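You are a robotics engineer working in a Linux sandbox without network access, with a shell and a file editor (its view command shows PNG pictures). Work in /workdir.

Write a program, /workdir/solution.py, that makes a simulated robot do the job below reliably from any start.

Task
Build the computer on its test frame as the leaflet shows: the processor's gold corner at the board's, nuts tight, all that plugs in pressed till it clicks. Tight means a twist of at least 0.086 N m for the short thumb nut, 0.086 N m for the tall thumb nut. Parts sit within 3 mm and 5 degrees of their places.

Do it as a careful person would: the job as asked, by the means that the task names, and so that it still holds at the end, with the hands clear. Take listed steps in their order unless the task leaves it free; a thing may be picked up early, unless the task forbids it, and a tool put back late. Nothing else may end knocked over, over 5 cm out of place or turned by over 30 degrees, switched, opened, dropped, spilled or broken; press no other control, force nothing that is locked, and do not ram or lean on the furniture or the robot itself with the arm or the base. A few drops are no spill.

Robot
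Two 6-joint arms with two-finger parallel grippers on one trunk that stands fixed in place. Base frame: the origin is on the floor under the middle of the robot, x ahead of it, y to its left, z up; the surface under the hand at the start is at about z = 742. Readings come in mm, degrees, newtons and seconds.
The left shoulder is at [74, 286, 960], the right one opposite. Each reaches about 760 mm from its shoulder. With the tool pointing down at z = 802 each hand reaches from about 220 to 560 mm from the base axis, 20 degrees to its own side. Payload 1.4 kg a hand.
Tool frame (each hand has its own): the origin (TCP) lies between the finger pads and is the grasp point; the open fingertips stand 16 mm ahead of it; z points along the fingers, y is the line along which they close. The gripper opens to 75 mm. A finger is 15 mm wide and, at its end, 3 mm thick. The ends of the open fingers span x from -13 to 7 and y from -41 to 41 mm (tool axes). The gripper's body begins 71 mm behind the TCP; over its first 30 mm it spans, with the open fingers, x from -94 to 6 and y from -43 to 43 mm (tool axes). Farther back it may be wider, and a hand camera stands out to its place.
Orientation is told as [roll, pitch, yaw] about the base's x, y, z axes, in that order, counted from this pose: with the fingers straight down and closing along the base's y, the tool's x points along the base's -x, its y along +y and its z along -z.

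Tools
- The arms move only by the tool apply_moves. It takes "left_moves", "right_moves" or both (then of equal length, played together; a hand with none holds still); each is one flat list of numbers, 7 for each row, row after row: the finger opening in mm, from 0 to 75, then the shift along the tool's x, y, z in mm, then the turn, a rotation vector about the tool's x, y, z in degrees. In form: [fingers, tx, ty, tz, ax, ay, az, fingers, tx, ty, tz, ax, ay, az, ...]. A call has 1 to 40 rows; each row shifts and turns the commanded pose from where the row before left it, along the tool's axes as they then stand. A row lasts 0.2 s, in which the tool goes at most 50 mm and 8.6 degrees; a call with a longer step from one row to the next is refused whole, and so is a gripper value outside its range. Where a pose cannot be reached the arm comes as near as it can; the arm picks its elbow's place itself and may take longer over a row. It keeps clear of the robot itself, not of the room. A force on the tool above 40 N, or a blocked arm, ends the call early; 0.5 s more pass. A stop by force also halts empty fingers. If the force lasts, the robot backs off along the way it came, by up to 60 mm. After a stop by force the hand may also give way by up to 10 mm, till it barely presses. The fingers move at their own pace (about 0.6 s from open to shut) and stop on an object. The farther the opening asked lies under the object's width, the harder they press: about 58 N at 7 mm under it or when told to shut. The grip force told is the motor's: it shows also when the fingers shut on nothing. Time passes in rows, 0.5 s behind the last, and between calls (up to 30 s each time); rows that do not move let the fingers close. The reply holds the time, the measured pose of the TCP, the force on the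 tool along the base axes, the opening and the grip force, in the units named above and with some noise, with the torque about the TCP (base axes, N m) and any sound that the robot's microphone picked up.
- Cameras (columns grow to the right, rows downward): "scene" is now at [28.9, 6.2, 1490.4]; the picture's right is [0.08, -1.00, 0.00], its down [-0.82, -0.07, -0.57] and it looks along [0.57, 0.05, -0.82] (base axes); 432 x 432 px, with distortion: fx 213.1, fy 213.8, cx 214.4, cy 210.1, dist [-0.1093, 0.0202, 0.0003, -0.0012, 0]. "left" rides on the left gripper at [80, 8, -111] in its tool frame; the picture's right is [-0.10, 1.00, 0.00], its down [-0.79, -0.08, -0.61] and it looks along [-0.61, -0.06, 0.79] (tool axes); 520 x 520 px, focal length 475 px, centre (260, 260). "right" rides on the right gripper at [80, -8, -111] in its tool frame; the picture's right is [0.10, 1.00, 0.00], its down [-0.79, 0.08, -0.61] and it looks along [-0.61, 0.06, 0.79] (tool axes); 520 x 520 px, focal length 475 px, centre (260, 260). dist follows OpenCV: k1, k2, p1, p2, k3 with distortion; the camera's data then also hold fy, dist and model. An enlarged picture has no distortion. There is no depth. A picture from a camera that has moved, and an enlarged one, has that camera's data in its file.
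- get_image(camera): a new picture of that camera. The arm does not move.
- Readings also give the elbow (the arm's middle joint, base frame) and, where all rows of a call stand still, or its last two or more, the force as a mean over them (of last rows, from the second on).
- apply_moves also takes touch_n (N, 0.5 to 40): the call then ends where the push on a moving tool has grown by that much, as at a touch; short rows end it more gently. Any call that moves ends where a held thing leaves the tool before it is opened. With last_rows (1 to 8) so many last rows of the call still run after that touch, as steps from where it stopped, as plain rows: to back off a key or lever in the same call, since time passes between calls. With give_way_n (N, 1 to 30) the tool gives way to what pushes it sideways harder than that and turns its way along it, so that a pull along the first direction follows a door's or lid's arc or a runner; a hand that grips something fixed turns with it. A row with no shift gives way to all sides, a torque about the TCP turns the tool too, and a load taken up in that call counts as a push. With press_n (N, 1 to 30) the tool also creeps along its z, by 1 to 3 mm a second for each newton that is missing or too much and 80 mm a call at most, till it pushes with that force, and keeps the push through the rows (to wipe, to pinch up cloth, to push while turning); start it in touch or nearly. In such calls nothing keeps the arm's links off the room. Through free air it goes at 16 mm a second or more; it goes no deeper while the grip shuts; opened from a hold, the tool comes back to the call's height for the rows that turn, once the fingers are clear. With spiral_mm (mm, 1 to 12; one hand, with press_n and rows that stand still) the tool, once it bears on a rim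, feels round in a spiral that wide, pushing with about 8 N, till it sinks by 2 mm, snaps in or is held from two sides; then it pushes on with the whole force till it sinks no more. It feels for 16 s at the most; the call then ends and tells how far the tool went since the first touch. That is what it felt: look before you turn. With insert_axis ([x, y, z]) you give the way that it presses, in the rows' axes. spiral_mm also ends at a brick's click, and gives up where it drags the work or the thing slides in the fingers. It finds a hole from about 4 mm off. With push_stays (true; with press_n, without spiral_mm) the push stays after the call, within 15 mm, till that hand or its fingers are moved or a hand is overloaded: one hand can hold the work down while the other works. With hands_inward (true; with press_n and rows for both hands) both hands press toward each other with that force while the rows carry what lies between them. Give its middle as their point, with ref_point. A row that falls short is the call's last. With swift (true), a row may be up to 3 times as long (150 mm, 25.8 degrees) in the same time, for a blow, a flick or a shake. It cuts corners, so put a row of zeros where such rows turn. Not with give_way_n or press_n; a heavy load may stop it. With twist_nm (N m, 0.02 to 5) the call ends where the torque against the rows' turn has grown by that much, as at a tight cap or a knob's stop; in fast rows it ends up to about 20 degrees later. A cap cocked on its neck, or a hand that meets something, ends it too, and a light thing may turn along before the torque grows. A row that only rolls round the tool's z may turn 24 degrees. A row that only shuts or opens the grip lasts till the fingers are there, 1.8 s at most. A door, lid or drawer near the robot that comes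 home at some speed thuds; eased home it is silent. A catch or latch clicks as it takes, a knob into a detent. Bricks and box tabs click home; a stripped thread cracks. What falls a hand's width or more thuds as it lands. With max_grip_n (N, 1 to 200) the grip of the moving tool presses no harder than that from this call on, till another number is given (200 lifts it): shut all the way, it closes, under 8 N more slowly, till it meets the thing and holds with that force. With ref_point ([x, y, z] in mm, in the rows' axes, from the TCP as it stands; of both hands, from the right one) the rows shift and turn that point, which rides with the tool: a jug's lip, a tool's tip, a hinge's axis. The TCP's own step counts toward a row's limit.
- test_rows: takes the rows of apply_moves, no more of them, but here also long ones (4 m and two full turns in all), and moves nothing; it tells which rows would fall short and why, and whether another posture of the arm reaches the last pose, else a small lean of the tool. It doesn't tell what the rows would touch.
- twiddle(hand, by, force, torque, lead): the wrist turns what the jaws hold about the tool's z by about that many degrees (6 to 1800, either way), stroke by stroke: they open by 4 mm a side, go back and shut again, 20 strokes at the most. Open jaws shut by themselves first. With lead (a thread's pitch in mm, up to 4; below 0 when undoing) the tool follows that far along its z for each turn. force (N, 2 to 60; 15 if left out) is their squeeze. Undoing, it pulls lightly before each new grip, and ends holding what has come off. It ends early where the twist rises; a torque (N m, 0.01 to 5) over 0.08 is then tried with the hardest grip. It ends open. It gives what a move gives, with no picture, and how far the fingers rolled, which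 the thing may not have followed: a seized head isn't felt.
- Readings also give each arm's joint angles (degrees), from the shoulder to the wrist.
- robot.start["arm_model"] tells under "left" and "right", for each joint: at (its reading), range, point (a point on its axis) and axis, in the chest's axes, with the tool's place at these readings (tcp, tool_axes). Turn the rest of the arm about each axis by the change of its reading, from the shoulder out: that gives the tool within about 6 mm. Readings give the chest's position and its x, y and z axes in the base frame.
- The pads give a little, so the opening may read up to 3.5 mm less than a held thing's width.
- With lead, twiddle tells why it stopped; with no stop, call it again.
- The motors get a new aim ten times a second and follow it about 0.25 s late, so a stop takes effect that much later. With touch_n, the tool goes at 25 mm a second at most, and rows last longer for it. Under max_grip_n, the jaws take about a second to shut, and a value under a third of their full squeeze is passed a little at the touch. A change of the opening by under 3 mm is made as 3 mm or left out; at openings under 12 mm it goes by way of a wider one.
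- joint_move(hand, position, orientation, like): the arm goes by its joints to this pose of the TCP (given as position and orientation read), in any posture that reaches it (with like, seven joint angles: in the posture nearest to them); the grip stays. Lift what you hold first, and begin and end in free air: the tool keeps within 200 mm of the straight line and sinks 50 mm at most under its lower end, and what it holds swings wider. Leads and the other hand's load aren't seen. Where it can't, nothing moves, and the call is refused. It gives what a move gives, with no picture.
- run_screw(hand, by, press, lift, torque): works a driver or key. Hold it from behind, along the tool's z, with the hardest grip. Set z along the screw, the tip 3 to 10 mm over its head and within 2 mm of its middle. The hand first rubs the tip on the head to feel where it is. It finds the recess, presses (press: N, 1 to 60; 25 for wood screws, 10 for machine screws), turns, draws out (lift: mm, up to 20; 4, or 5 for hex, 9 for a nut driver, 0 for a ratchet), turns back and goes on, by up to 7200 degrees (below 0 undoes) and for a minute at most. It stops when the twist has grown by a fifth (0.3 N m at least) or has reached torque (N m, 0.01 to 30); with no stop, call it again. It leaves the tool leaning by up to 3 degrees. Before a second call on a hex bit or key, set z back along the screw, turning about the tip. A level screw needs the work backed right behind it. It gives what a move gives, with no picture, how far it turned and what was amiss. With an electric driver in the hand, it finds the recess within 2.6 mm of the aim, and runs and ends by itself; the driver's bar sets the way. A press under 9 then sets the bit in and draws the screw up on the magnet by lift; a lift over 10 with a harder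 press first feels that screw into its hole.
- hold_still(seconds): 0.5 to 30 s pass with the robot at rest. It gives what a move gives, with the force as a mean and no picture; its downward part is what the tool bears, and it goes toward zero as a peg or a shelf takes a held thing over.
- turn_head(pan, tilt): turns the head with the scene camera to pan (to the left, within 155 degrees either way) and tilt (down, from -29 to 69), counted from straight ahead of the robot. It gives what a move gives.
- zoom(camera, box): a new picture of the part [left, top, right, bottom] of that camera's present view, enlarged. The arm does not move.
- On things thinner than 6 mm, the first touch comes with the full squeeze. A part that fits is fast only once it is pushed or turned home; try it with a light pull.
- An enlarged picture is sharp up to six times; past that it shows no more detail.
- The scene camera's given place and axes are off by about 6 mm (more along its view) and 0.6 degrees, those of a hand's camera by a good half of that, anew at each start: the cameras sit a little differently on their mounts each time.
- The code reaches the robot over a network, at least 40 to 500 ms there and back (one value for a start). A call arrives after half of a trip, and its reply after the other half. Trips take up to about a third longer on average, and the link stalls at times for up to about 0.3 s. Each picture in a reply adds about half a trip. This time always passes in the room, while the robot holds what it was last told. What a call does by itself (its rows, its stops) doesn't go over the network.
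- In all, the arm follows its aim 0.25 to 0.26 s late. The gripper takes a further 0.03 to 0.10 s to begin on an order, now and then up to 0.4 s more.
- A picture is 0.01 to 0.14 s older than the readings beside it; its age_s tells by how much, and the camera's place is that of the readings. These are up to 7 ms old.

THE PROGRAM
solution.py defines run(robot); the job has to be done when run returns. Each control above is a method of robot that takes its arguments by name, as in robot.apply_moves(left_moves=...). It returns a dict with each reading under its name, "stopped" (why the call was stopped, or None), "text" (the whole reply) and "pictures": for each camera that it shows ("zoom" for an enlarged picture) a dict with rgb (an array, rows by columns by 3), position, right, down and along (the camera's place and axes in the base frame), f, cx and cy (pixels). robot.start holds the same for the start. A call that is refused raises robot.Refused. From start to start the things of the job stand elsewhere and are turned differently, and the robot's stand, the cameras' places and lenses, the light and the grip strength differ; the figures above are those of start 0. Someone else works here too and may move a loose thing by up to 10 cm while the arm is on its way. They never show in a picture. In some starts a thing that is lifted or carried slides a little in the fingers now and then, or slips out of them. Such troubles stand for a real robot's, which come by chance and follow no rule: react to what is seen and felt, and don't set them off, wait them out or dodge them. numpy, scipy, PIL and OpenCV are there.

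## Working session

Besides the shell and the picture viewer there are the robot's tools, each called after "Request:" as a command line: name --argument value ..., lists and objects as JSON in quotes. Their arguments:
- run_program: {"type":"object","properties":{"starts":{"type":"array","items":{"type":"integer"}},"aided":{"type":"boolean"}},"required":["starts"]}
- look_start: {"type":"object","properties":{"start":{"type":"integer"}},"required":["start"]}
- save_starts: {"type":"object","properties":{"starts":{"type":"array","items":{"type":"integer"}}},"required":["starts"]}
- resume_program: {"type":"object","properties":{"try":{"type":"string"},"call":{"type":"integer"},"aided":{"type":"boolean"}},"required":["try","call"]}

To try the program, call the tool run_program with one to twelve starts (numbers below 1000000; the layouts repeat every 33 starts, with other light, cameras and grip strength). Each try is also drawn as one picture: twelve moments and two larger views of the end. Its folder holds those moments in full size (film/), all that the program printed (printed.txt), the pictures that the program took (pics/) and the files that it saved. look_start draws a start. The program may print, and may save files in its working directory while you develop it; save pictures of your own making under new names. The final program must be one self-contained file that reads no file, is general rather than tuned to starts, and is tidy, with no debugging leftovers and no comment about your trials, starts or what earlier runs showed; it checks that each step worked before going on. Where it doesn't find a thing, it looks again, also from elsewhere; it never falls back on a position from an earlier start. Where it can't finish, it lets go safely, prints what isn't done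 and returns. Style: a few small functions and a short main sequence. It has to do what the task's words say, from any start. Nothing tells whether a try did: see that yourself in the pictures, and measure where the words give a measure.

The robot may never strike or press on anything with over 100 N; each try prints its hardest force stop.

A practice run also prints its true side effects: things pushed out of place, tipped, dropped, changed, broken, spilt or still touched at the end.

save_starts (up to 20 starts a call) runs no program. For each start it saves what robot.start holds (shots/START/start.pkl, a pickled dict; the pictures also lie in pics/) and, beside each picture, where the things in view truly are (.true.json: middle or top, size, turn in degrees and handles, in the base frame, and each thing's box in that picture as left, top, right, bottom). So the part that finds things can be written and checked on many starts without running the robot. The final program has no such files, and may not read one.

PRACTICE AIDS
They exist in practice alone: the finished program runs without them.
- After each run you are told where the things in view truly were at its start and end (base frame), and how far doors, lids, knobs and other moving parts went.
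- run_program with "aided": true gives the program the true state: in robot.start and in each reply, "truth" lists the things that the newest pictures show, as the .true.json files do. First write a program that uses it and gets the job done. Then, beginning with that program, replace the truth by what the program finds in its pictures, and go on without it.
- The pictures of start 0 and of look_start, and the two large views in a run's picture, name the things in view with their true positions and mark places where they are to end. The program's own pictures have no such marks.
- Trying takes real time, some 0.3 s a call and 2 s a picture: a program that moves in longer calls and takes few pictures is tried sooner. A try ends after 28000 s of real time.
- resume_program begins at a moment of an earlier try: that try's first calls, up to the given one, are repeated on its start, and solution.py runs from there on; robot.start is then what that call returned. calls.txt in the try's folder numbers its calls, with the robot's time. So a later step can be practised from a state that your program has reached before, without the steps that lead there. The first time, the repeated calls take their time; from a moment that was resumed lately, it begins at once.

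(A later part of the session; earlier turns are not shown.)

```bash
cd /workdir; cat src/80_skills.py; cat exp/dev.py exp/r3.py exp/build.py
```

```text
# ---------------------------------------------------------------- taking parts, passing them on and setting them down

def only(bench, arm):
    """Gets the other arm out of this one's way."""
    for other in bench.arms:
        if other is not arm:
            other.park()


def outlooks(arm, points, heights, offsets, pitches):
    """Tool poses in which the arm's camera faces some points: the poses, their costs and the lines of sight."""
    poses = np.array([shift(*points.mean(0)) @ turn(z=yaw) @ turn(x=sway) @ turn(y=pitch) @ OVER @ shift(-ahead, 0, -back)
                      for yaw in range(0, 360, 15) for sway in (-30, 0, 30) for pitch in pitches for ahead, back in offsets])
    cost = reach_cost(arm, shift(z=-20) @ poses, heights, [75])
    poses, cost = poses[np.isfinite(cost)], cost[np.isfinite(cost)]
    eyes = (poses @ arm.camera.local)[:, :3, 3] - points.mean(0)
    sight = points[:, None] + unit(eyes)[:, None, None] * np.arange(12, 200, 4)[:, None]
    return poses, cost + 4 * (heights.at(sight, 2) > sight[..., 2]).any(2).mean(1), eyes, sight


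def viewpoints(bench, point, count, offsets=((10, 70), (-10, 130))):
    """An arm and tool poses from which its camera sees a point, from well different sides."""
    heights, found = bench.heights(*bench.arms), []
    for arm in bench.arms:
        poses, cost, eyes, _ = outlooks(arm, (point + 4 * Z)[None], heights, offsets, (-40, -20, 0, 20))
        if len(poses):
            cost, total, chosen = cost + norm(eyes, axis=1) / 60 + 3 * (.7 - unit(eyes)[:, 2]).clip(0), 0, []
            for _ in range(count):
                total, chosen = total + cost.min(), chosen + [poses[cost.argmin()]]
                cost = cost + 12 * (unit(eyes) @ unit(eyes[cost.argmin()]) - .4).clip(0)
            found.append((total, arm, chosen))
    if not found:
        raise Trouble('no hand can look there')
    return min(found, key=lambda f: f[0])[1:]


def post_watcher(bench, part, pose):
    """Sends the free hand to where it sees a held part at this pose from the side. Gives the arms that can then see it."""
    arm, tool = part.parent, pose @ inv(part.local)
    other, points = next(other for other in bench.arms if other is not arm), apply(pose, part.kind.dots)
    points = points[np.argsort(points[:, 2])[np.linspace(0, len(points) // 2, 10).astype(int)]]
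    poses, cost, eyes, sight = outlooks(other, points, bench.heights(part, *bench.arms), ((-70, 150), (-110, 220), (-160, 290)), (-45, -30, -15, 0))
    hidden = np.any([distance_to(solids, apply(inv(at), sight)) < 2 for solids, at in gripper(tool, arm.gap)], (0, 3))
    cost += 4 * hidden.mean(1) + norm(eyes, axis=1) / 200 + 4 * (unit(eyes) @ unit((tool @ arm.camera.local)[:3, 3] - points.mean(0))) ** 2
    other.opening = 75
    for k in np.argsort(cost)[:40]:
        way = np.array([other.pose_at(joints) for joints in other.route(poses[k])[::-3]])
        if apart((arm.shoulder, tool), (other.shoulder, way)).min() > 190 and clearance(tool[None], 75, way, 75, 7).min() > 45:
            note('  watcher', cost[k], eyes[k])
            other.travel(poses[k])
            bench.look(other)
            return other, arm
    return arm,


def inspect(bench, part):
    """Looks at a stray part from two sides and finds anew how it lies. Tells whether it is there."""
    middle, size, views = part.middle(), norm(np.ptp(part.kind.points, axis=0)), []
    arm, poses = viewpoints(bench, middle, 2)
    only(bench, arm)
    arm.opening = 75
    for pose in poses:
        arm.travel(pose)
        bench.look(arm)
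        views.append(bench.picture(arm, middle + (size / 2 + 18) * np.r_[np.eye(3), -np.eye(3)]))
    if not spot(bench, part, views, middle, 18):
        return False
    part.stray = False
    return bool(bench.world.observe(views[-1], arm.camera, part))


def find(bench, part):
    """Makes sure where a stray part is: where it was, else wherever the head or a hand sees it."""
    if part.solids and inspect(bench, part):
        return
    part.solids = None
    for arm in bench.arms:
        arm.park()
    view = bench.overview()
    bench.orient(view, bench.head)
    if spot(bench, part, [view]) and inspect(bench, part):
        return
    x, y, z = bench.table.place()
    points = grid(x + 70, x + MAT_DEPTH, y - MAT_WIDTH + 90, y, 160, z)
    for point in sorted(points, key=lambda point: norm(point - part.middle())):
        arm, poses = viewpoints(bench, point, 1, ((-50, 190), (-75, 240)))
        only(bench, arm)
        arm.opening = 75
        arm.travel(poses[0])
        if spot(bench, part, [bench.look(arm)], point, 150) and inspect(bench, part):
            return
    raise Trouble(f'the {part.name} is not in sight')


def close_on(bench, part, hold):
    """Shuts the fingers on a part, which from then on moves with the hand."""
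    arm = hold.arm
    arm.grip(0)
    if not hold.width - 3.6 < arm.gap < hold.width + 1.5 or arm.gap < 1:
        part.stray = not isinstance(part.parent, Arm)
        raise Trouble(f'the fingers missed the {part.name}')
    part.hand_to(arm)
    part.loosen((.3, 2, .3, 3, 1, 3), arm.pose(), arm.place())
    bench.world.impose(part, arm, arm.pose() @ inv(hold.tool), (50, .15, 50, .4, 50, .4), arm.pose() @ shift(z=8))
    arm.load = part


def take(bench, part, hold):
    """Picks a part up."""
    arm = hold.arm

    def grasp(height):
        return shift(z=height) @ part.pose() @ hold.tool

    only(bench, arm)
    arm.opening = opening_for(hold.width)
    tips = np.concatenate(hand_dots(arm.opening)[:2])
    above = 3 - bench.heights(*bench.arms).headroom(grasp(0)[None], tips, 6)[0].clip(max=0)
    arm.travel(grasp(above + 25))
    bench.look(arm)
    if not bench.examine(arm, part):
        part.stray = True
        raise Trouble(f'the {part.name} is not where it was')
    arm.glide(grasp(above))
    bench.examine(arm, part)
    arm.reach(grasp(above), 2.5)
    arm.glide(grasp(0), free=False)
    bench.examine(arm, part)
    arm.reach(grasp(0), 1.5, free=False)
    note('  grasp off', step_to(grasp(0), arm.pose()))
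    close_on(bench, part, hold)
    before = jacobian(arm.side, arm.joints) @ arm.bias
    arm.lift(45)
    note('  sag', jacobian(arm.side, arm.joints) @ arm.bias - before, jacobian(arm.side, arm.joints) @ arm.lead(Z, part.middle()) * 10)


def pass_on(bench, part, hold, meeting):
    """Passes a part from the hand that holds it to the other."""
    giver, taker = part.parent, hold.arm
    giver.travel(meeting @ inv(part.local))
    bench.examine(giver, part)
    taker.opening = opening_for(hold.width)
    taker.travel(part.pose() @ hold.tool @ shift(z=-100))
    for back in (45, 22, 0):
        taker.glide(part.pose() @ hold.tool @ shift(z=-back), free=back > 0)
        bench.examine(taker, part)
        bench.examine(giver, part)
    taker.reach(part.pose() @ hold.tool, 1.5, free=False)
    note("  pass off", step_to(part.pose() @ hold.tool, taker.pose()))
    close_on(bench, part, hold)
    giver.load = None
    giver.grip(opening_for(giver.gap + 1))
    giver.glide(giver.pose() @ shift(z=-100))
    giver.park()


def let_go(bench, part, parent):
    """Opens the hand without a push on the part, which stays on the parent, and draws the hand up."""
    arm = part.parent
    arm.push(arm.pose(), -Z, part.place())
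    part.hand_to(parent)
    part.loosen((.7, .7, .7, 1.5, 1.5, 1.5))
    arm.load = None
    arm.grip(opening_for(arm.gap + 1))
    arm.lift(50)


def set_down(bench, part, pose):
    arm = part.parent
    arm.travel(shift(z=25) @ pose @ inv(part.local))
    bench.look(arm)
    bench.examine(arm, part)
    arm.glide(shift(z=6) @ pose @ inv(part.local))
    arm.land([shift(z=-1) @ pose @ inv(part.local)], 2, part.middle())
    let_go(bench, part, None)
    part.loosen((2, 2, 1, 3, 3, 3))
    part.stray = not bench.examine(arm, part)


def fetch(bench, part, way):
    take(bench, part, way.holds[0])
    if way.meeting is not None:
        pass_on(bench, part, way.holds[1], way.meeting)


def clear_away(bench, part, move):
    """Sets a part down out of the way of the frame."""
    find(bench, part)
    part.level()
    planner = Planner(bench, part)
    rests = planner.rests([shift(*k * move) @ bench.frame.pose() for k in (.25, .5, .75, 1)])
    way = min((planner.direct(part.pose(), rest) for rest in rests), key=lambda way: way.cost, default=Way(np.inf))
    if not np.isfinite(way.cost):
        raise Trouble(f'there is no place for the {part.name}')
    fetch(bench, part, way)
    set_down(bench, part, way.goal)


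def draw_frame(bench, move):
    """Draws the frame over the mat with both hands, pulling the harder the more it lags."""
    frame, pair = bench.frame, handles(bench, move)
    note('handles', move, [(h.width, h.tool[:3, 3], round(180 - tilt_of(h.tool))) for h in pair])
    for arm, tool, width in pair:
        arm.opening = opening_for(width + 2)
        arm.travel(shift(z=45) @ frame.pose() @ tool)
        bench.look(arm)
        arm.glide(shift(z=20) @ frame.pose() @ tool)
        bench.look(arm)
        arm.reach(frame.pose() @ tool, 2, free=False)
    for arm in bench.arms:
        arm.grip(0)
    if not all(width - 4.5 < arm.gap < width + 2 for arm, _, width in pair):
        raise Trouble('the fingers missed the frame')
    starts, pulls = [arm.pose() for arm in bench.arms], [6 * unit(move) for _ in pair]
    for part in np.r_[np.linspace(0, 1, int(norm(move) / 20) + 2)[1:], 1, 1]:
        targets = [shift(*part * move) @ start for start in starts]
        bench.play({arm: np.linspace(arm.aim, arm.joints_at(target) + arm.bias + arm.lead(pull, apply(arm.pose(), TIP * Z)), 5)[1:]
                    for arm, target, pull in zip(bench.arms, targets, pulls)})
        lags = [(apply(target, TIP * Z) - apply(arm.pose(), TIP * Z)) * [1, 1, 0] for arm, target in zip(bench.arms, targets)]
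        pulls = [(pull + .05 * lag).clip(-13, 13) for pull, lag in zip(pulls, lags)]
        note('  lag', *lags, *pulls)
        if part == 1 and max(map(norm, lags)) < 5:
            break
    before, after = (np.array([apply(pose, TIP * Z) for pose in poses]) for poses in (starts, [arm.pose() for arm in bench.arms]))
    angle = np.degrees(np.arcsin(np.cross(unit(before[1] - before[0]), unit(after[1] - after[0]))[2]))
    frame.local = about(before.mean(0), np.r_[(after - before).mean(0)[:2], 0, 0, 0, angle]) @ frame.local
    frame.loosen((3, 3, .2, .05, .05, 1.5))
    for arm, _, width in pair:
        arm.push(arm.pose(), 0 * Z, None)
        arm.grip(opening_for(width + 2))
    for arm in bench.arms:
        arm.lift(60)
        bench.look(arm)


def bring_frame_near(bench):
    move = best_move(bench)
    if move.any():
        for part in bench.parts:
            if part.solids and not part.parent and swept(bench, part, move[None])[0]:
                clear_away(bench, part, move)
        draw_frame(bench, move)


# ---------------------------------------------------------------- fitting parts

def insert(bench, part, parent, seat):
    """Lowers a held part into the mouth of its seat and, if it is one that plugs in, presses it till it clicks."""
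    arm, entry = part.parent, part.kind.entry

    def tool(height):
        return parent.pose() @ shift(z=height) @ seat @ inv(part.local)

    def offset():
        return step_to(seat, inv(parent.pose()) @ part.pose())

    def watch():
        for watcher in watchers:
            bench.examine(watcher, part, apply(parent.pose() @ seat, grid(-25, 26, -25, 26, 50)))
        note('  off', offset())

    arm.travel(tool(entry + 20))
    bench.look(arm)
    watchers = post_watcher(bench, part, parent.pose() @ shift(z=entry + 4) @ seat)
    watch()
    for attempt in range(12):
        if attempt % 3 == 0:
            arm.glide(tool(entry + 5))
            watch()
            arm.reach(tool(entry + 3), 2.5)
        aside = apply(turn(z=137.5 * attempt), .3 * attempt ** .5 * X)
        over, under = (shift(*aside) @ tool(entry + height) for height in (2.5, -1.5))
        arm.land([over, over, under], 3, apply(part.pose(), 0 * Z))
        note('  pecked', offset())
        part.loosen((.2, .1, .3, .2, .7, .2), arm.pose(), arm.place())
        parent.loosen((.2, .2, 0, 0, 0, .05))
        watch()
        if offset()[2] < entry - 1.5:
            break
    else:
        raise Trouble(f'the {part.name} did not go into its seat')
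    if part.kind in (BOARD, SHORT_NUT, TALL_NUT, PROCESSOR):
        return watchers
    for force in (5, 10, 15, 20, 25, 30):
        reply = arm.push(tool(0), -force * Z, part.place())
        note('  pressed', force, offset(), arm.force)
        if 'snap' in reply['text']:
            break
    arm.push(arm.pose(), -Z, part.place())
    part.unsettle()
    watch()
    return watchers


def strokes_for(bench, part, pose):
    """An arm and the poses of its tool, against the nut's seat, through the best stroke that turns the nut clockwise."""
    heights, found = bench.heights(part, *bench.arms), []
    tools = np.array([shift(z=part.kind.points[:, 2].max() - 7 + TIP) @ turn(z=-a) @ OVER for a in np.arange(0, 360, 7.5)])
    for arm in bench.arms:
        cost = reach_cost(arm, pose @ tools, heights, [27])
        for count, first in itertools.product((6, 9, 13, 17, 21, 25), range(len(tools))):
            chosen = (first + np.arange(count)) % len(tools)
            found.append((cost[chosen].max() + 30 / count, arm, tools[chosen]))
    cost, arm, tools = min(found, key=lambda f: f[0])
    note('  tighten', cost, arm.side, len(tools))
    if not np.isfinite(cost):
        raise Trouble(f'no hand can turn the {part.name}')
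    return arm, tools


def tighten(bench, part, parent, seat):
    """Turns a nut down on its post, stroke by stroke, until it is so tight that the fingers slip on it."""
    arm, tools = strokes_for(bench, part, parent.pose() @ seat)

    def stroke(count, **stop):
        poses = parent.pose() @ seat @ tools[:count]
        arm.reach(poses[0], 1.5, free=False)
        arm.grip(0, max_grip_n=45)
        if not 12 < arm.gap < 18:
            raise Trouble(f'the fingers missed the {part.name}')
        reply = bench.play({arm: arm.steps(arm.led(arm.joints_at(poses[1:])))}, 'torque grew', **stop)
        turned = np.argmin([norm(step_to(pose, arm.pose())) for pose in poses])
        note('  stroke', turned, step_to(poses[turned], arm.pose())[:3])
        arm.grip(27, max_grip_n=200)
        arm.move(arm.joints_at(poses[turned::-1]), free=False)
        return reply['stopped']

    only(bench, arm)
    arm.opening = 27
    arm.travel(shift(z=30) @ parent.pose() @ seat @ tools[0])
    bench.look(arm)
    arm.glide(shift(z=14) @ parent.pose() @ seat @ tools[0])
    for count in range(480 // len(tools)):
        if count % 4 == 0:
            bench.look(arm)
        if stroke(len(tools), twist_nm=.1) and not stroke(7) and stroke(6, twist_nm=.1):
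            part.settle(parent, seat, (.3, .3, 1.5, .5, .5, .5))
            return arm.lift(40)
    raise Trouble(f'the {part.name} does not get tight')


# ================= development shim (not part of the final program)
import pickle, time, traceback, base64, zlib, io, sys
np.set_printoptions(precision=1, suppress=True, linewidth=250)
class DEV: calls=0; seen=[]; trace=open('trace.txt','w'); now=0; truth={}; bench=None
def note(*a):
    print('%d t%.0f'%(DEV.calls,DEV.now),*[round(x,2) if isinstance(x,float) else x for x in a],file=DEV.trace,flush=True)
_call=Bench.call
def _logged(self,name,**k):
    DEV.calls+=1; r=_call(self,name,**k); DEV.now=r.get('time_s',DEV.now)
    if 'left_position' in r:
        extra=[l for l in r['text'].split('\n') if l and not l.startswith(('time_s','left_','right_','chest','head'))]
        arms=[a for a in self.arms if a.side+'_moves' in k or k.get('hand')==a.side]
        note('   .',name[:5],*['%s n%d p%s F%s g%.1f d%s'%(a.side[0],len(k.get(a.side+'_moves',[]))//7,a.place(),a.force,a.gap,a.aim-a.joints) if 0 else '%s n%d p%s F%s g%.1f'%(a.side[0],len(k.get(a.side+'_moves',[]))//7,a.place(),a.force,a.gap) for a in arms],*extra)
    for t in r.get('truth') or []: DEV.truth.setdefault(t['name'],[]).append((DEV.calls,t))
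    return r
Bench.call=_logged
_picture=Bench.picture
def _pic(self,*a,**k):
    v=_picture(self,*a,**k); v.call=DEV.calls; return v
Bench.picture=_pic
_observe=World.observe
def _obs(self,view,camera,thing,*a,**k):
    things=[thing]
    before=inv(camera.pose())@things[0].pose(); t=time.time(); s=_observe(self,view,camera,thing,*a,**k)
    after=inv(camera.pose())@things[0].pose(); step=step_to(camera.pose()@before,camera.pose()@after)
    note('   ~',getattr(view,'call',0),things[0].name,s if s is None else round(float(s),2),step,'%.1fs'%(time.time()-t))
    DEV.seen.append(dict(call=getattr(view,'call',0),name=things[0].name,support=s,camera=camera.pose(),poses=[(t.name,t.pose()) for t in self.things if t.solids],hands=[(t.pose(),t.gap) for t in self.things if isinstance(t,Hand)],pose=things[0].pose()))
    return s
World.observe=_obs
def save_state(bench,tag):
    th=bench.world.things; ix={id(t):i for i,t in enumerate(th)}
    st=dict(calls=DEV.calls,doubt=bench.world.doubt,lenses={n:{k:v for k,v in l.items() if k!='rgb'} for n,l in bench.lenses.items()},
        things=[{k:(('T',ix[id(v)]) if isinstance(v,Thing) else v) for k,v in vars(t).items() if k not in('world','bench','kind','solids','states')}|{'has':bool(t.solids)} for t in th],
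        extra={k:v for k,v in vars(bench).items() if isinstance(v,(int,float,str,bool))})
    pickle.dump(st,open('state_%s.pkl'%tag,'wb')); note('STATE',tag)
def restore_state(robot,st):
    robot.start.setdefault('pictures',{}); bench=Bench(robot); th=bench.world.things; bench.lenses=st['lenses']; bench.world.doubt=st['doubt'].copy(); DEV.calls=st['calls']; vars(bench).update(st['extra'])
    shapes={'table':TABLE,'frame':FRAME,'left tray':LEFT_TRAY,'right tray':RIGHT_TRAY,'chest':CHEST}
    for t,d in zip(th,st['things']):
        for k,v in d.items():
            if k=='has': t.solids=(t.kind.solids if isinstance(t,Part) else shapes[t.name]) if v else None
            else: setattr(t,k,th[v[1]] if isinstance(v,tuple) and v[0]=='T' else v)
    return bench
def finish():
    pickle.dump(dict(seen=DEV.seen,truth=DEV.truth),open('seen.pkl','wb'))
SKIP=globals().get('SKIP',())
def run(robot):
    try:
        if STATE: bench=restore_state(robot,STATE); first=int(TAG)
        else:
            bench=Bench(robot); survey(bench); save_state(bench,'s'); first=0
            persist(bring_frame_near,bench)
        for i,(kind,on_board,seat) in list(enumerate(STEPS))[first:]:
            note('STEP',i,kind.name); save_state(bench,str(i))
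            part=next(p for p in bench.parts if p.kind is kind and not p.fitted)
            try: persist(mount,bench,part,bench.board if on_board else bench.frame,seat)
            except Trouble as e:
                note('FAILED',i,e); print(i,str(e)[:70])
                if i==0: break
                recover(bench); part.fitted=True
            finish()
        for arm in bench.arms: arm.park()
    except Exception:
        print(traceback.format_exc()[-400:])
    finish()
# build.py script.py [run tag]  -> solution.py (dev build; with a saved state embedded for resume)
import sys,glob,base64,zlib,pickle
s=''.join(open(f).read() for f in sorted(glob.glob('/workdir/src/[0-9]*.py')))
if len(sys.argv)>1:
    s+=open('/workdir/exp/dev.py').read()+'\nSTATE=None\n'
    if len(sys.argv)>2:
        raw=open(f'/workdir/runs/{sys.argv[2]}/state_{sys.argv[3]}.pkl','rb').read(); print('resume at call',pickle.loads(raw)['calls'])
        s+='STATE=pickle.loads(zlib.decompress(base64.b64decode(%r))); TAG=%r\n'%(base64.b64encode(zlib.compress(raw)).decode(),sys.argv[3])
    s+=open(sys.argv[1]).read()
compile(s,'solution.py','exec'); open('/workdir/solution.py','w').write(s)
```

```bash
cd /workdir; ls exp runs; cat exp/fake.py exp/t_survey.py exp/tr.sh
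```

```text
exp:
base.py
build.py
cases.pkl
cases.py
dev.py
e1.py
e2.py
e3.py
e4.py
e5.py
e6.py
ed.py
fake.py
fing.pkl
lay0.pkl
lay1.pkl
lay10.pkl
lay11.pkl
lay2.pkl
lay3.pkl
lay4.pkl
lay5.pkl
lay6.pkl
lay7.pkl
lay8.pkl
lay9.pkl
ltray.pkl
mod1.py
mod2.py
mv.py
off.py
par.sh
pk.py
poses.pkl
r1.py
r2.py
r3.py
r4.py
r5.py
rtray.pkl
scam.pkl
show.py
src_v1
sum.py
t_plan.py
t_spot.py
t_survey.py
t_survey.sh
te.py
tr.sh
tt.py
u.py
v.py

runs:
002_start1
003_start0
004_start0
005_start0
006_start0
006_start1
006_start10
006_start11
006_start2
006_start3
006_start4
006_start5
006_start6
006_start7
006_start8
006_start9
007_start0
008_start0
009_start2
010_start4
011_start4
012_start0
012_start4
013_start0
014_start0
014_start2
015_start0
015_start7
015_start9
016_start0
016_start4
016_start7
017_start0
018_start0
019_start0
020_start0
021_start0
021_start4
021_start7
021_start9
def truth(s):
    out={}
    for n in('scene','left','right'):
        for t in json.load(open(f'/workdir/shots/{s}/pics/000_{n}.true.json'))['things']:
            l=out.setdefault(t['name'],[])
            if not any(norm(np.array(t['centre'])-u['centre'])<3 for u in l): l.append(t)
    return out
def surveyed(s):
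    R=pickle.load(open(f'/workdir/runs/006_start{s}/survey.pkl','rb')); pics=[r['pictures']['zoom'] for r in R[1:]]
    class Fake:
        start=globals()['start'](s)
        def turn_head(self,**k): return {}
        def get_image(self,camera): return R[0]
    b=Bench(Fake())
    for a in b.arms:
        a.take(shift(150,520*SIDE[a.side],1000)@turn(z=40*SIDE[a.side])@OVER); a.aim=a.joints
    def ov(): b.view=mosaic(pics,b.head.pose()); return b.view
    b.overview=ov; survey(b); return b
def laid(s):
    L=pickle.load(open(f'/workdir/exp/lay{s}.pkl','rb'))
    class Fake: start=globals()['start'](s)
    b=Bench(Fake())
    for a in b.arms:
        a.take(shift(150,520*SIDE[a.side],1000)@turn(z=40*SIDE[a.side])@OVER); a.aim=a.joints
    for t,sol,P in zip((b.table,b.frame,*b.trays),(TABLE,FRAME,LEFT_TRAY,RIGHT_TRAY),(L['table'],L['frame'],*L['trays'])): t.solids=sol; t.local=P
    for i,(p,P) in enumerate(zip(b.parts,L['parts'])):
        if P is not None: p.put(None,P,(1,)*6,stray=i>=12)
    return b
exec(open('exp/v.py').read()); exec(open('exp/fake.py').read())
_spot=spot
def spot(b,p,*a):
    t=time.time(); b.found=[(0,np.eye(4))]; r=_spot(b,p,*a); m,P=b.found[0]
    rival=max([f for f,Q in b.found if norm(apply(Q,p.kind.middle)-apply(P,p.kind.middle))>15]+[0]); alt=max([f for f,Q in b.found if norm(apply(Q,p.kind.middle)-apply(P,p.kind.middle))<=15 and Q[:3,2]@P[:3,2]<.7]+[0])
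    b.note=getattr(b,'note','')+'%s %.2f/%.2f/%.2f t%.0f %.0fs| '%(p.name[:5],m,alt,rival,tilt_of(P),time.time()-t)
    b.ims=getattr(b,'ims',[])+[draw(b.view,[(p.kind.solids,P)],flip=False,crop=(b.view.project(apply(P,p.kind.middle))[0],int(norm(np.ptp(p.kind.points,axis=0))*1.3+35)),size=150,spacing=5)]
    return r
for s in map(int,sys.argv[1:]):
    b=surveyed(s); print(s,b.note,flush=True); cv2.imwrite('/tmp/s%d.png'%s,np.hstack(b.ims))
# tr.sh run [from] [to] [level]   level 0: notes only, 1: + moves, 2: + fits
awk -v a=${2:-0} -v b=${3:-99999} -v l=${4:-0} '$1>=a && $1<=b { if ($3=="~" && l<2 && !($0 ~ / 0\.0 \[/ && l==1)) next; if ($3=="." && l<1 && $0 !~ /stop|ound|reach|twid/) next; print }' /workdir/runs/$1/trace.txt | sed -e "s/ [a-z]* joints allow[^]]*]//g; s/\[ */[/g; s/  */ /g; s/\. / /g; s/\.\]/]/g; s/ \]/]/g; s/-0 /0 /g; s/ apply//; s/np\.[a-z]*64//g" | cut -c1-${W:-200}
```

```bash
cd /workdir; cat exp/sum.py; python exp/sum.py 021_start0 021_start4 021_start7 021_start9; W=150 bash exp/tr.sh 021_start4 0 330 0 | head -90; cat exp/ed.py; cat exp/v.py | head -60
```

```text
# sum.py run... : one line per run: steps with pecks, snap force, troubles
import sys,re
for run in sys.argv[1:]:
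    out=[]; 
    for l in open(f'/workdir/runs/{run}/trace.txt'):
        w=l.split()
        if len(w)<3: continue
        if w[2]=='STEP': out.append([w[3]+':'+(w[4][:4] if w[4] not in('short','tall') else w[4][0]+'n')+'@'+w[0]]); p=0
        elif not out: out.append(['start'])
        if w[2]=='way': out[-1].append(''.join(x[0] for x in re.findall(r"'(left|right)'",l)))
        if w[2]=='pecked': out[-1].append('.')
        if w[2]=='pressed': f=w[3]; out[-1].append('!' if f=='30' else '')
        if 'heard' in l:
            h=l.split('heard:')[1].strip(); out[-1].append('<%s>'%h.replace(' ',''))
        if w[2]=='TROUBLE':
            t=' '.join(w[3:]); key=next((v for k,v in (('left the tool','SLIP'),('not where','NW'),('not in sight','NS'),('did not go','NOGO'),('missed','MISS'),('out of reach','REACH'),('no place','NOPL'),('no way','NOWAY'),('caught','CAUGHT'),('force','FORCE'),('tight','TIGHT'),('click','NOCLICK'),('not sit','NOSIT')) if k in t),t[:30])
            out[-1].append(' %s@%s '%(key,w[0]))
    print(run,' | '.join(o[0]+' '+''.join(o[1:]) for o in out).replace('  ',' ')+'\n')
021_start0 start | 0:main@39 l.... | 1:sn@84 l. | 2:sn@223 lrl. MISS@344 SLIP@399 | 3:proc@428 l. | 4:beep@454 l NW@464 lr............ NOGO@580 rl...........! | 5:wire@685 l...<snap> | 6:coin@715 l<snap>.! | 7:memo@746 r.<snap> | 8:memo@782 r.<snap> | 9:finn@817 l.! | 10:tn@860 l. SLIP@1153 | 11:tn@1180 NS@1250 lr. | 12:cool@1424 r.<snap> | 13:grap@1465 r.! | 14:powe@1504 NS@1575 NS@1641 NS@1707 NS@1773 | 15:soli@1775 r.<snap> | 16:soli@1811 r.<snap> | 17:boot@1847 l.<snap> | 18:aeri@1876 r........ stopped in row 4 (right hand):@1934 NOPL@1937 NOPL@1938 NOPL@1939 

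021_start4 start | 0:main@73 l. | 1:sn@102 lr. | 2:sn@255 l. | 3:proc@368 l. | 4:beep@395 lr......<snap> | 5:wire@464 l..<snap> | 6:coin@503 l..! | 7:memo@545 r.<snap> | 8:memo@581 r.<snap> | 9:finn@617 NS@703 r.! | 10:tn@772 l. | 11:tn@1082 l.... | 12:cool@1210 r..<snap> | 13:grap@1253 r.! | 14:powe@1290 NS@1361 NS@1421 NS@1481 NS@1541 | 15:soli@1543 r.! | 16:soli@1582 r..<snap> | 17:boot@1620 l. REACH@1645 REACH@1646 REACH@1647 REACH@1648 

021_start7 start | 0:main@47 l. | 1:sn@76 lr MISS@93 lr..... | 2:sn@263 lr. MISS@401 MISS@417 | 3:proc@440 l SLIP@451 NS@504 NS@566 NS@628 | 4:beep@630 lr.<snap> | 5:wire@688 l.! | 6:coin@723 l............ NOGO@774 NOPL@776 NOPL@778 NOPL@780 

021_start9 start | 0:main@66 l. | 1:sn@96 lr... MISS@162 MISS@173 MISS@183 MISS@192 | 2:sn@195 l. | 3:proc@329 l MISS@337 NS@396 NS@454 NS@515 | 4:beep@517 lr.<snap> | 5:wire@573 l..<snap> | 6:coin@611 l.<snap> | 7:memo@648 r.<snap> | 8:memo@685 r.<snap> | 9:finn@720 NS@783 r SLIP@820 NS@879 NS@937 | 10:tn@939 lr. | 11:tn@1275 lr NW@1284 lr NW@1296 lr.... | 12:cool@1473 r.! | 13:grap@1509 r.! | 14:powe@1546 NS@1607 NS@1663 NS@1719 NS@1775 | 15:soli@1777 r SLIP@1791 NS@1838 NS@1884 NS@1930 | 16:soli@1932 r..<snap> | 17:boot@1970 l.<snap> | 18:aeri@2002 r<thudstoppedinrow12(righthand):theheldthingleftthetool;thecommandedposeisnowthemeasuredone> SLIP@2016 rl.<snap> | 19:aeri@2085 r NW@2089 NS@2186 NS@2270 NS@2352 

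16 t9 STATE s
33 t84 grasp off [-0.6 -1.1 0.6 0 0 -0.4]
35 t87 sag [0.7 0 0.2 -0.1 -0.1 0.1] [7.3 -13.2 25.5 -3.8 -1.6 0]
44 t98 handles [-152 12 0] [((8.5), array([-108.6, -72.3, 20.8]), 25), ((14.1), array([78.1, -54.2, 27.6]), 20)]
58 t124 lag [-7.4 3.1 0] [-7.1 -2.1 0] [-6.4 0.6 0] [-6.3 0.4 0]
59 t126 lag [-11 4.1 0] [-11.3 -1.3 0] [-6.9 0.8 0] [-6.9 0.3 0]
60 t127 lag [-10.1 4.3 0] [-10.5 -1.1 0] [-7.4 1 0] [-7.4 0.2 0]
61 t128 lag [-8 4.1 0] [-8.9 -0.8 0] [-7.8 1.3 0] [-7.9 0.2 0]
62 t130 lag [-5.7 3.9 0] [-6.2 -1.1 0] [-8.1 1.4 0] [-8.2 0.2 0]
63 t131 lag [-4 3.3 0] [-4.3 -1.3 0] [-8.3 1.6 0] [-8.4 0.1 0]
64 t133 lag [-3.9 3.5 0] [-3.2 -0.7 0] [-8.5 1.8 0] [-8.5 0.1 0]
65 t134 lag [-2.6 3.3 0] [-1.8 -0.7 0] [-8.6 2 0] [-8.6 0 0]
73 t143 STEP 0 main board
73 t143 STATE 0
73 t143 way [('left', (44.7), array([12 , -3.5, 18]), 25)] 2.98 [440.4 60.7 764.5]
82 t160 grasp off [-0.7 -0.7 -0.4 -0.1 0.3 -0.1]
85 t164 sag [12.6 0.5 20.8 -0.1 -4 0.1] [34 0 56.5 0.1 -10 -0]
87 t168 watcher 3.65 [43.3 -288.4 71.6]
91 t176 off [5.2 -1.4 27.6 -0.5 -1.2 -0.3]
94 t179 off [1.1 0.2 11.5 0.1 -0.4 0.1]
95 t181 pecked [-0.8 -1.3 -0.7 -0.2 -0.1 0.2]
97 t181 off [0 -0.8 0.1 -0.2 -0.2 0.2]
102 t186 seated [0 -0.4 -0.8 0.1 0.2 0.2]
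102 t186 STEP 1 short thumb nut
102 t186 STATE 1
109 t206 way [('left', (10), array([14.1, 0 , -2]), 10), ('right', (16), array([-10.5, 0 , 27.5]), 130)] 7.07 [509.3 141.5 764.7]
116 t217 grasp off [-0.6 -0.3 1 -0.4 0.3 -0.1]
118 t220 sag [0.2 0.8 0.4 -0.2 0.1 0.1] [20.2 7 15.8 1.5 -4.6 -0]
130 t237 pass off [-1.3 0.3 -0.6 -0.1 0 -0.4]
136 t252 watcher 2.54 [-78.9 324.5 194.2]
140 t260 off [3.1 -4.1 21.6 0.1 -0.7 0.4]
143 t262 off [-3 -1.7 11.7 -0.2 0.3 0.4]
145 t266 pecked [-0.1 -0.8 1.6 -0.4 0 0.3]
147 t266 off [-0.5 -1.1 2.5 0.2 0.4 0.4]
152 t272 seated [-0.1 -0.1 3.3 0.2 0.3 0.3]
152 t272 tighten 2.42 left 25
161 t308 stroke 24 [1.1 1.4 0.5]
168 t330 stroke 24 [0.5 -1 0.8]
173 t351 stroke 24 [0.6 -0.5 0.5]
178 t373 stroke 24 [0.2 0.4 -0.6]
184 t395 stroke 24 [0.4 1.6 3.1]
191 t417 stroke 24 [0.2 -0.6 -1.7]
198 t440 stroke 24 [0.8 -0.6 -0.4]
205 t459 stroke 24 [0.5 -0.6 -1.2]
213 t482 stroke 24 [0.4 -1.4 -2.9]
220 t504 stroke 24 [0.4 -0.4 -2.2]
227 t526 stroke 24 [-0.1 -1.3 -3.8]
234 t549 stroke 24 [0.1 1 -4.6]
242 t562  l n28 p[508.5 143.8 790.4] F[3 -0.2 1] g13.8 stopped in row 3 (left hand): the torque grew by the amount asked; the commanded pose is now th
242 t562 stroke 0 [-0.6 1.8 -3.7]
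246 t568 stroke 6 [-0.8 -0.7 -1]
252 t576  l n9 p[509.1 141.7 794.8] F[-0.3 0.3 1.8] g14.4 stopped in row 3 (left hand): the torque grew by the amount asked; the commanded pose is now
252 t576 stroke 0 [0 -0.3 0.7]
255 t578 STEP 2 short thumb nut
255 t578 STATE 2
261 t591 way [('left', (16), array([10.1, 0 , 25.1]), 45)] 3.48 [367.6 9.2 764.7]
269 t606 grasp off [-1.1 -0.6 0.5 -0.5 0.2 0.1]
271 t609 sag [0.7 -0.2 0.8 -0.2 0.1 -0] [29.9 -5.8 24.8 -2.6 -8.4 -2.3]
273 t615 watcher 5.29 [7.3 -367.6 99.6]
277 t622 off [0.9 -0.9 25.7 -0.4 0.1 0.7]
280 t625 off [-0.4 0.5 11.3 0.1 0.3 0.1]
281 t628 pecked [0.8 -1.2 1.7 -0.7 -0.4 -0.3]
283 t628 off [0.5 0.5 3.5 0.2 0 -0.1]
288 t633 seated [0.4 0.2 3 0.1 0.3 1.9]
288 t633 tighten 1.47 left 25
297 t662 stroke 24 [-0.3 -0.7 -1.2]
301 t679 stroke 24 [0 -0.3 -1]
305 t698 stroke 24 [1 0.8 0]
310 t718 stroke 24 [0.3 -0.3 0.2]
315 t735 stroke 24 [0 -0.6 -0.8]
319 t752 stroke 24 [-0.1 -0.8 0.4]
323 t769 stroke 24 [-0.4 -0.9 0.4]
329 t789 stroke 24 [-0.2 -0.4 0.8]
def sub(f,*pairs):
    s=open('/workdir/src/'+f).read()
    for a,b in zip(pairs[::2],pairs[1::2]):
        assert a in s,(f,a); s=s.replace(a,b)
    open('/workdir/src/'+f,'w').write(s)
def between(f,a,b,new):
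    s=open('/workdir/src/'+f).read(); i=s.index(a); j=s.index(b,i+1) if b else len(s)
    open('/workdir/src/'+f,'w').write(s[:i]+new+s[j:])
# offline helpers on top of the src files
import sys,pickle,glob,time,json,os
sys.path.insert(0,'/workdir/exp')
for _f in sorted(glob.glob('/workdir/src/[1-8]*.py')): exec(compile(open(_f).read(),_f,'exec'))
np.set_printoptions(precision=2,suppress=True,linewidth=200)
def load(run): return pickle.load(open(f'/workdir/runs/{run}/log.pkl','rb'))
def start(s): return pickle.load(open(f'/workdir/shots/{s}/start.pkl','rb'))
def pose_rpy(p,o):
    M=shift(*p); M[:3,:3]=Rotation.from_euler('xyz',o,degrees=True).as_matrix()@np.diag([-1.,1,-1]); return M
def logviews(run):
    out=[]
    for i,e in enumerate(load(run)):
        if e['name'] in('get_image','zoom') and e['args']['camera']!='scene':
            v=View(list(e['r']['pictures'].values())[0]); v.side=e['args']['camera']; s=e['state']; v.raw=list(e['r']['pictures'].values())[0]['rgb']
            v.gap=s[v.side+'_finger_gap']; v.q=np.array(s[v.side+'_joint angles'])[[0,1,3,4,5,6]]; v.i=i; v.zoomed=e['name']=='zoom'; v.run=run
            v.key=(run,out[-1].key[1] if v.zoomed else i); out.append(v)
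    return out
def synth(v,scene,step=1):
    u=np.stack(np.meshgrid(np.arange(0,v.size[0],step),np.arange(0,v.size[1],step)),-1).astype(float)
    return cast(v,scene,u.reshape(-1,2))[2].reshape(u.shape[0],-1,3).clip(0,255).astype(np.uint8)
def draw(v,bodies,others=(),k=2,flip=True,crop=None,gamma=.75,spacing=4,size=None):
    im=getattr(v,'raw',v.rgb); im=(255*(np.float32(im)/255)**gamma).astype(np.uint8)[...,::-1]
    p=v.project(outline(v,bodies,others,spacing)[0])[0] if bodies else np.zeros((0,2))
    x0,y0,w=0,0,int(v.size[0])
    if crop is not None:
        c,w=crop; x0,y0=[int(np.clip(a-w/2,0,n-w)) for a,n in zip(c,v.size)]
    if size: k=size/w
    im=np.ascontiguousarray(im[y0:y0+w,x0:x0+w]); im=cv2.resize(im,(int(round(im.shape[1]*k)),int(round(im.shape[0]*k))),interpolation=cv2.INTER_CUBIC)
    for q in (p-[x0,y0]+.5)*k-.5: cv2.circle(im,tuple(int(a*16) for a in q),12,(255,0,255),-1,cv2.LINE_AA,4)
    return np.ascontiguousarray(im[::-1,::-1]) if flip else im
def sheet(ims,cols,path='/tmp/m.png'):
    ims=list(ims)
    while len(ims)%cols: ims.append(ims[0]*0)
    cv2.imwrite(path,np.vstack([np.hstack(ims[i:i+cols]) for i in range(0,len(ims),cols)]))
class Light:
    def __init__(s,points,colour): s.points=np.array(points,float); s.colour=colour
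    def moved(s,pose): return Light(apply(pose,s.points),s.colour)
def light(build,*a):
    global Solid
    keep,Solid=Solid,Light
    try: return build(*a)
    finally: Solid=keep
def adjust(build,P,sig,views,bodies_of,group_of,group_pose,group_sig,reaches=(6,4,3,3),others_of=lambda v:[],spacing=5):
    """build(P)->dict name->solids; bodies_of(v)->[(name,pose)] in the group frame; v.pose = group_pose[g] @ v.base"""
    names=[k for k in P if sig(k)>0]; P0=dict(P); P=dict(P); G=sorted(set(map(group_of,views))); n=len(names); tot={g:np.zeros(6) for g in G}
    for reach in reaches:
        M=build(P); pts={k:np.concatenate([s.points for s in m]) for k,m in M.items()}
        D={k:np.zeros(p.shape+(n,)) for k,p in pts.items()}; E={}
        for j,nm in enumerate(names):
            for k,m in light(build,{**P,nm:P[nm]+.01}).items(): D[k][...,j]=(np.concatenate([s.points for s in m])-pts[k])/.01
        for k,m in M.items(): E[k]=np.concatenate([s.edges+o for s,o in zip(m,np.cumsum([0]+[len(s.points) for s in m]))])
        data=[]
        for v in views:
            g=group_of(v); v.pose=group_pose[g]@v.base; bl=bodies_of(v)
            for bi,(k,pose) in enumerate(bl):
                p,nr,col,kn=outline(v,[(M[k],pose)],[(M[a],b) for j,(a,b) in enumerate(bl) if j!=bi]+others_of(v),spacing)
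                if len(p)<3: continue
                l=apply(inv(pose),p); A,B=pts[k][E[k][:,0]],pts[k][E[k][:,1]]; d=B-A
                t=(((l[:,None]-A)*d).sum(2)/(d*d).sum(1)).clip(0,1); e=norm(A+t[...,None]*d-l[:,None],axis=2).argmin(1); t=t[np.arange(len(e)),e][:,None,None]
                dp=(1-t)*D[k][E[k][e,0]]+t*D[k][E[k][e,1]]
```

```bash
cd /workdir; sed -n 1,45p exp/src_v1/70_find.py; grep -h "out of reach" runs/021_start*/trace.txt runs/01[4-9]*/trace.txt | grep -v TROUBLE | cut -c1-520 | head -8; grep -h "blocked" runs/021_start*/trace.txt | cut -c1-400 | head -4; tail -qn1 runs/021_start*/trace.txt | cut -c1-60
```

```text
# ---------------------------------------------------------------- finding the things

def survey(bench):
    """With the arms aside, finds the mat, the trays with what stands on them, the frame and the stray parts."""
    bench.call('turn_head', pan=0, tilt=60)
    bench.head.settle(None, bench.picture().told, (5, 5, 8, .6, .6, .6))
    for arm in bench.arms:
        arm.park()
    view = bench.overview()
    bench.table.solids, bench.table.local = TABLE, find_mat(view)
    x, y = bench.table.place()[:2]
    for thing, solids, homes, turns, places in (
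            (bench.trays[0], LEFT_TRAY, LEFT_HOMES, range(-110, -69, 5), grid(x + 150, x + 450, y - 260, y - 20, 8, 748)),
            (bench.trays[1], RIGHT_TRAY, RIGHT_HOMES, range(-110, -69, 3), grid(x + 100, x + 360, y - 740, y - 480, 6, 748)),
            (bench.frame, FRAME, [], range(0, 360, 5), grid(x + 80, x + 400, y - 580, y - 240, 10, 749))):
        scene, whole = bench.world.bodies(), solids + sum((placed(home, kind.solids) for kind, home in homes), [])
        merit, pose = seek([Evidence(view, scene)], scene, whole, [turn(z=a) for a in turns], places, (6, 6, 4, .5, .5, 2.5), 3)[0]
        if merit < .06:
            raise Trouble(f'the {thing.name} is not in sight')
        thing.solids = solids
        thing.settle(None, shift(*view.on_level(view.project(pose[:3, 3])[0], places[0, 2])) @ turn(z=yaw_of(pose)), (4, 4, .3, .05, .05, 1))
        bench.world.observe(view, bench.head, thing, .2, [(whole, thing.pose())])
        for kind, home in homes:
            part = next(part for part in bench.parts if part.kind is kind and not part.solids)
            part.put(thing, home, (1, 1, .3, .1, .1, .5) if kind in (BOARD, PROCESSOR) else (.7, 1, .4, .7, 2.5, 1))
    bench.orient(view, bench.head)
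    bench.table.local = find_mat(view)
    for part in bench.parts:
        if not part.solids:
            spot(bench, part, [view])


def spot(bench, part, views, near=None, within=0):
    """Searches the views for a part that lies or stands on the mat, or near a point. Tells whether it is found."""
    kind, part.solids, (x, y, _) = part.kind, None, bench.table.place()
    scene, size = bench.world.bodies(), norm(np.ptp(kind.points, axis=0))
    places = grid(x, x + MAT_DEPTH, y - MAT_WIDTH, y + 18, max(size / 18, 3))
    places = places if near is None else places[norm((places - near)[:, :2], axis=1) < within]
    places[:, 2] = Heights([body for thing in bench.landmarks() for body in thing.bodies()]).at(places, -9).clip(TABLE_TOP)
    evidence = [Evidence(view, scene) for view in views]
    places = places[np.any([e.suggests(kind.solids, places + min(size / 4, 25) * Z, size / 4) for e in evidence], 0)]
    if not len(places):
        return False
1645 t3478    . apply l n4 p[339.  -88.2 804.7] F[-0.5  2.5  8.7] g17.0 left hand out of reach, approached as far as the arm can: row 2 (row 2: the arm would meet the robot's body; short by 7.0 mm and 1.0 degrees) left joints allow a turn about the tool's z of: [0.0, -50.0]
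1646 t3479    . apply l n3 p[339.4 -88.  804.5] F[ 0.4  1.  11.2] g17.0 left hand out of reach, approached as far as the arm can: row 1 (row 1: the arm would meet the robot's body; short by 17.0 mm and 1.0 degrees) left joints allow a turn about the tool's z of: [0.0, -50.0]
1647 t3480    . apply l n3 p[339.4 -88.  804.5] F[ 0.4  0.8 11.3] g17.0 left hand out of reach, approached as far as the arm can: row 1 (row 1: the arm would meet the robot's body; short by 17.0 mm and 1.0 degrees) left joints allow a turn about the tool's z of: [0.0, -50.0]
1648 t3480    . apply l n3 p[339.4 -87.9 804.6] F[-1.3  3.   9.8] g17.0 left hand out of reach, approached as far as the arm can: row 1 (row 1: the arm would meet the robot's body; short by 16.0 mm and 1.0 degrees) left joints allow a turn about the tool's z of: [0.0, -50.0]
1648 t3480 FAILED 17 a pose was out of reach
1649 t3481    . apply l n3 p[339.4 -87.9 804.6] F[-1.5  2.  11. ] g17.0 left hand out of reach, approached as far as the arm can: row 1 (row 1: the arm would meet the robot's body; short by 17.0 mm and 1.0 degrees) left joints allow a turn about the tool's z of: [0.0, -50.0]
41 t86    . apply l n3 p[303.4 123.3 765.6] F[ 4.8  0.1 -0.1] g8.5 r n3 p[315.1 -57.4 769.2] F[-4.7 -4.7  0.1] g14.0 left hand out of reach, approached as far as the arm can: row 2 (row 2: the arm would meet the other arm; short by 18.0 mm and 4.0 degrees) left joints allow a turn about the tool's z of: [70.0, 0.0] right joints allow a turn about the tool's z of: [70.0, 0.0]
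413 t698    . apply l n2 p[ 147.3  514.  1028.4] F[-3.5 -3.9 -4.4] g74.2 left hand out of reach, approached as far as the arm can: row 2 (row 2: joint 4 at its end (1 is at the shoulder); short by 12.0 mm and 0.0 degrees) left joints allow a turn about the tool's z of: [50.0, -110.0]
1934 t3869    . apply r n4 p[519.  186.5 872.6] F[-5.4 -5.5  0.8] g7.4 right joints allow a turn about the tool's z of: [120.0, -110.0] stops so far: 1 stopped in row 4 (right hand): the arm was blocked; the commanded pose is now the measured one
1934 t3869 TROUBLE stopped in row 4 (right hand): the arm was blocked; the commanded pose is now the measured one
1940 t3876    . apply l n1 p[415.1 351.4 915.8] F[-0.2  0.  
1649 t3481    . apply l n3 p[339.4 -87.9 804.6] F[-1.5  2.  
781 t1909    . apply r n1 p[ 149.4 -519.7 1003. ] F[-0.8  0.
2355 t5117    . apply l n15 p[152.9 518.  999.9] F[-0.2 -1.3
```

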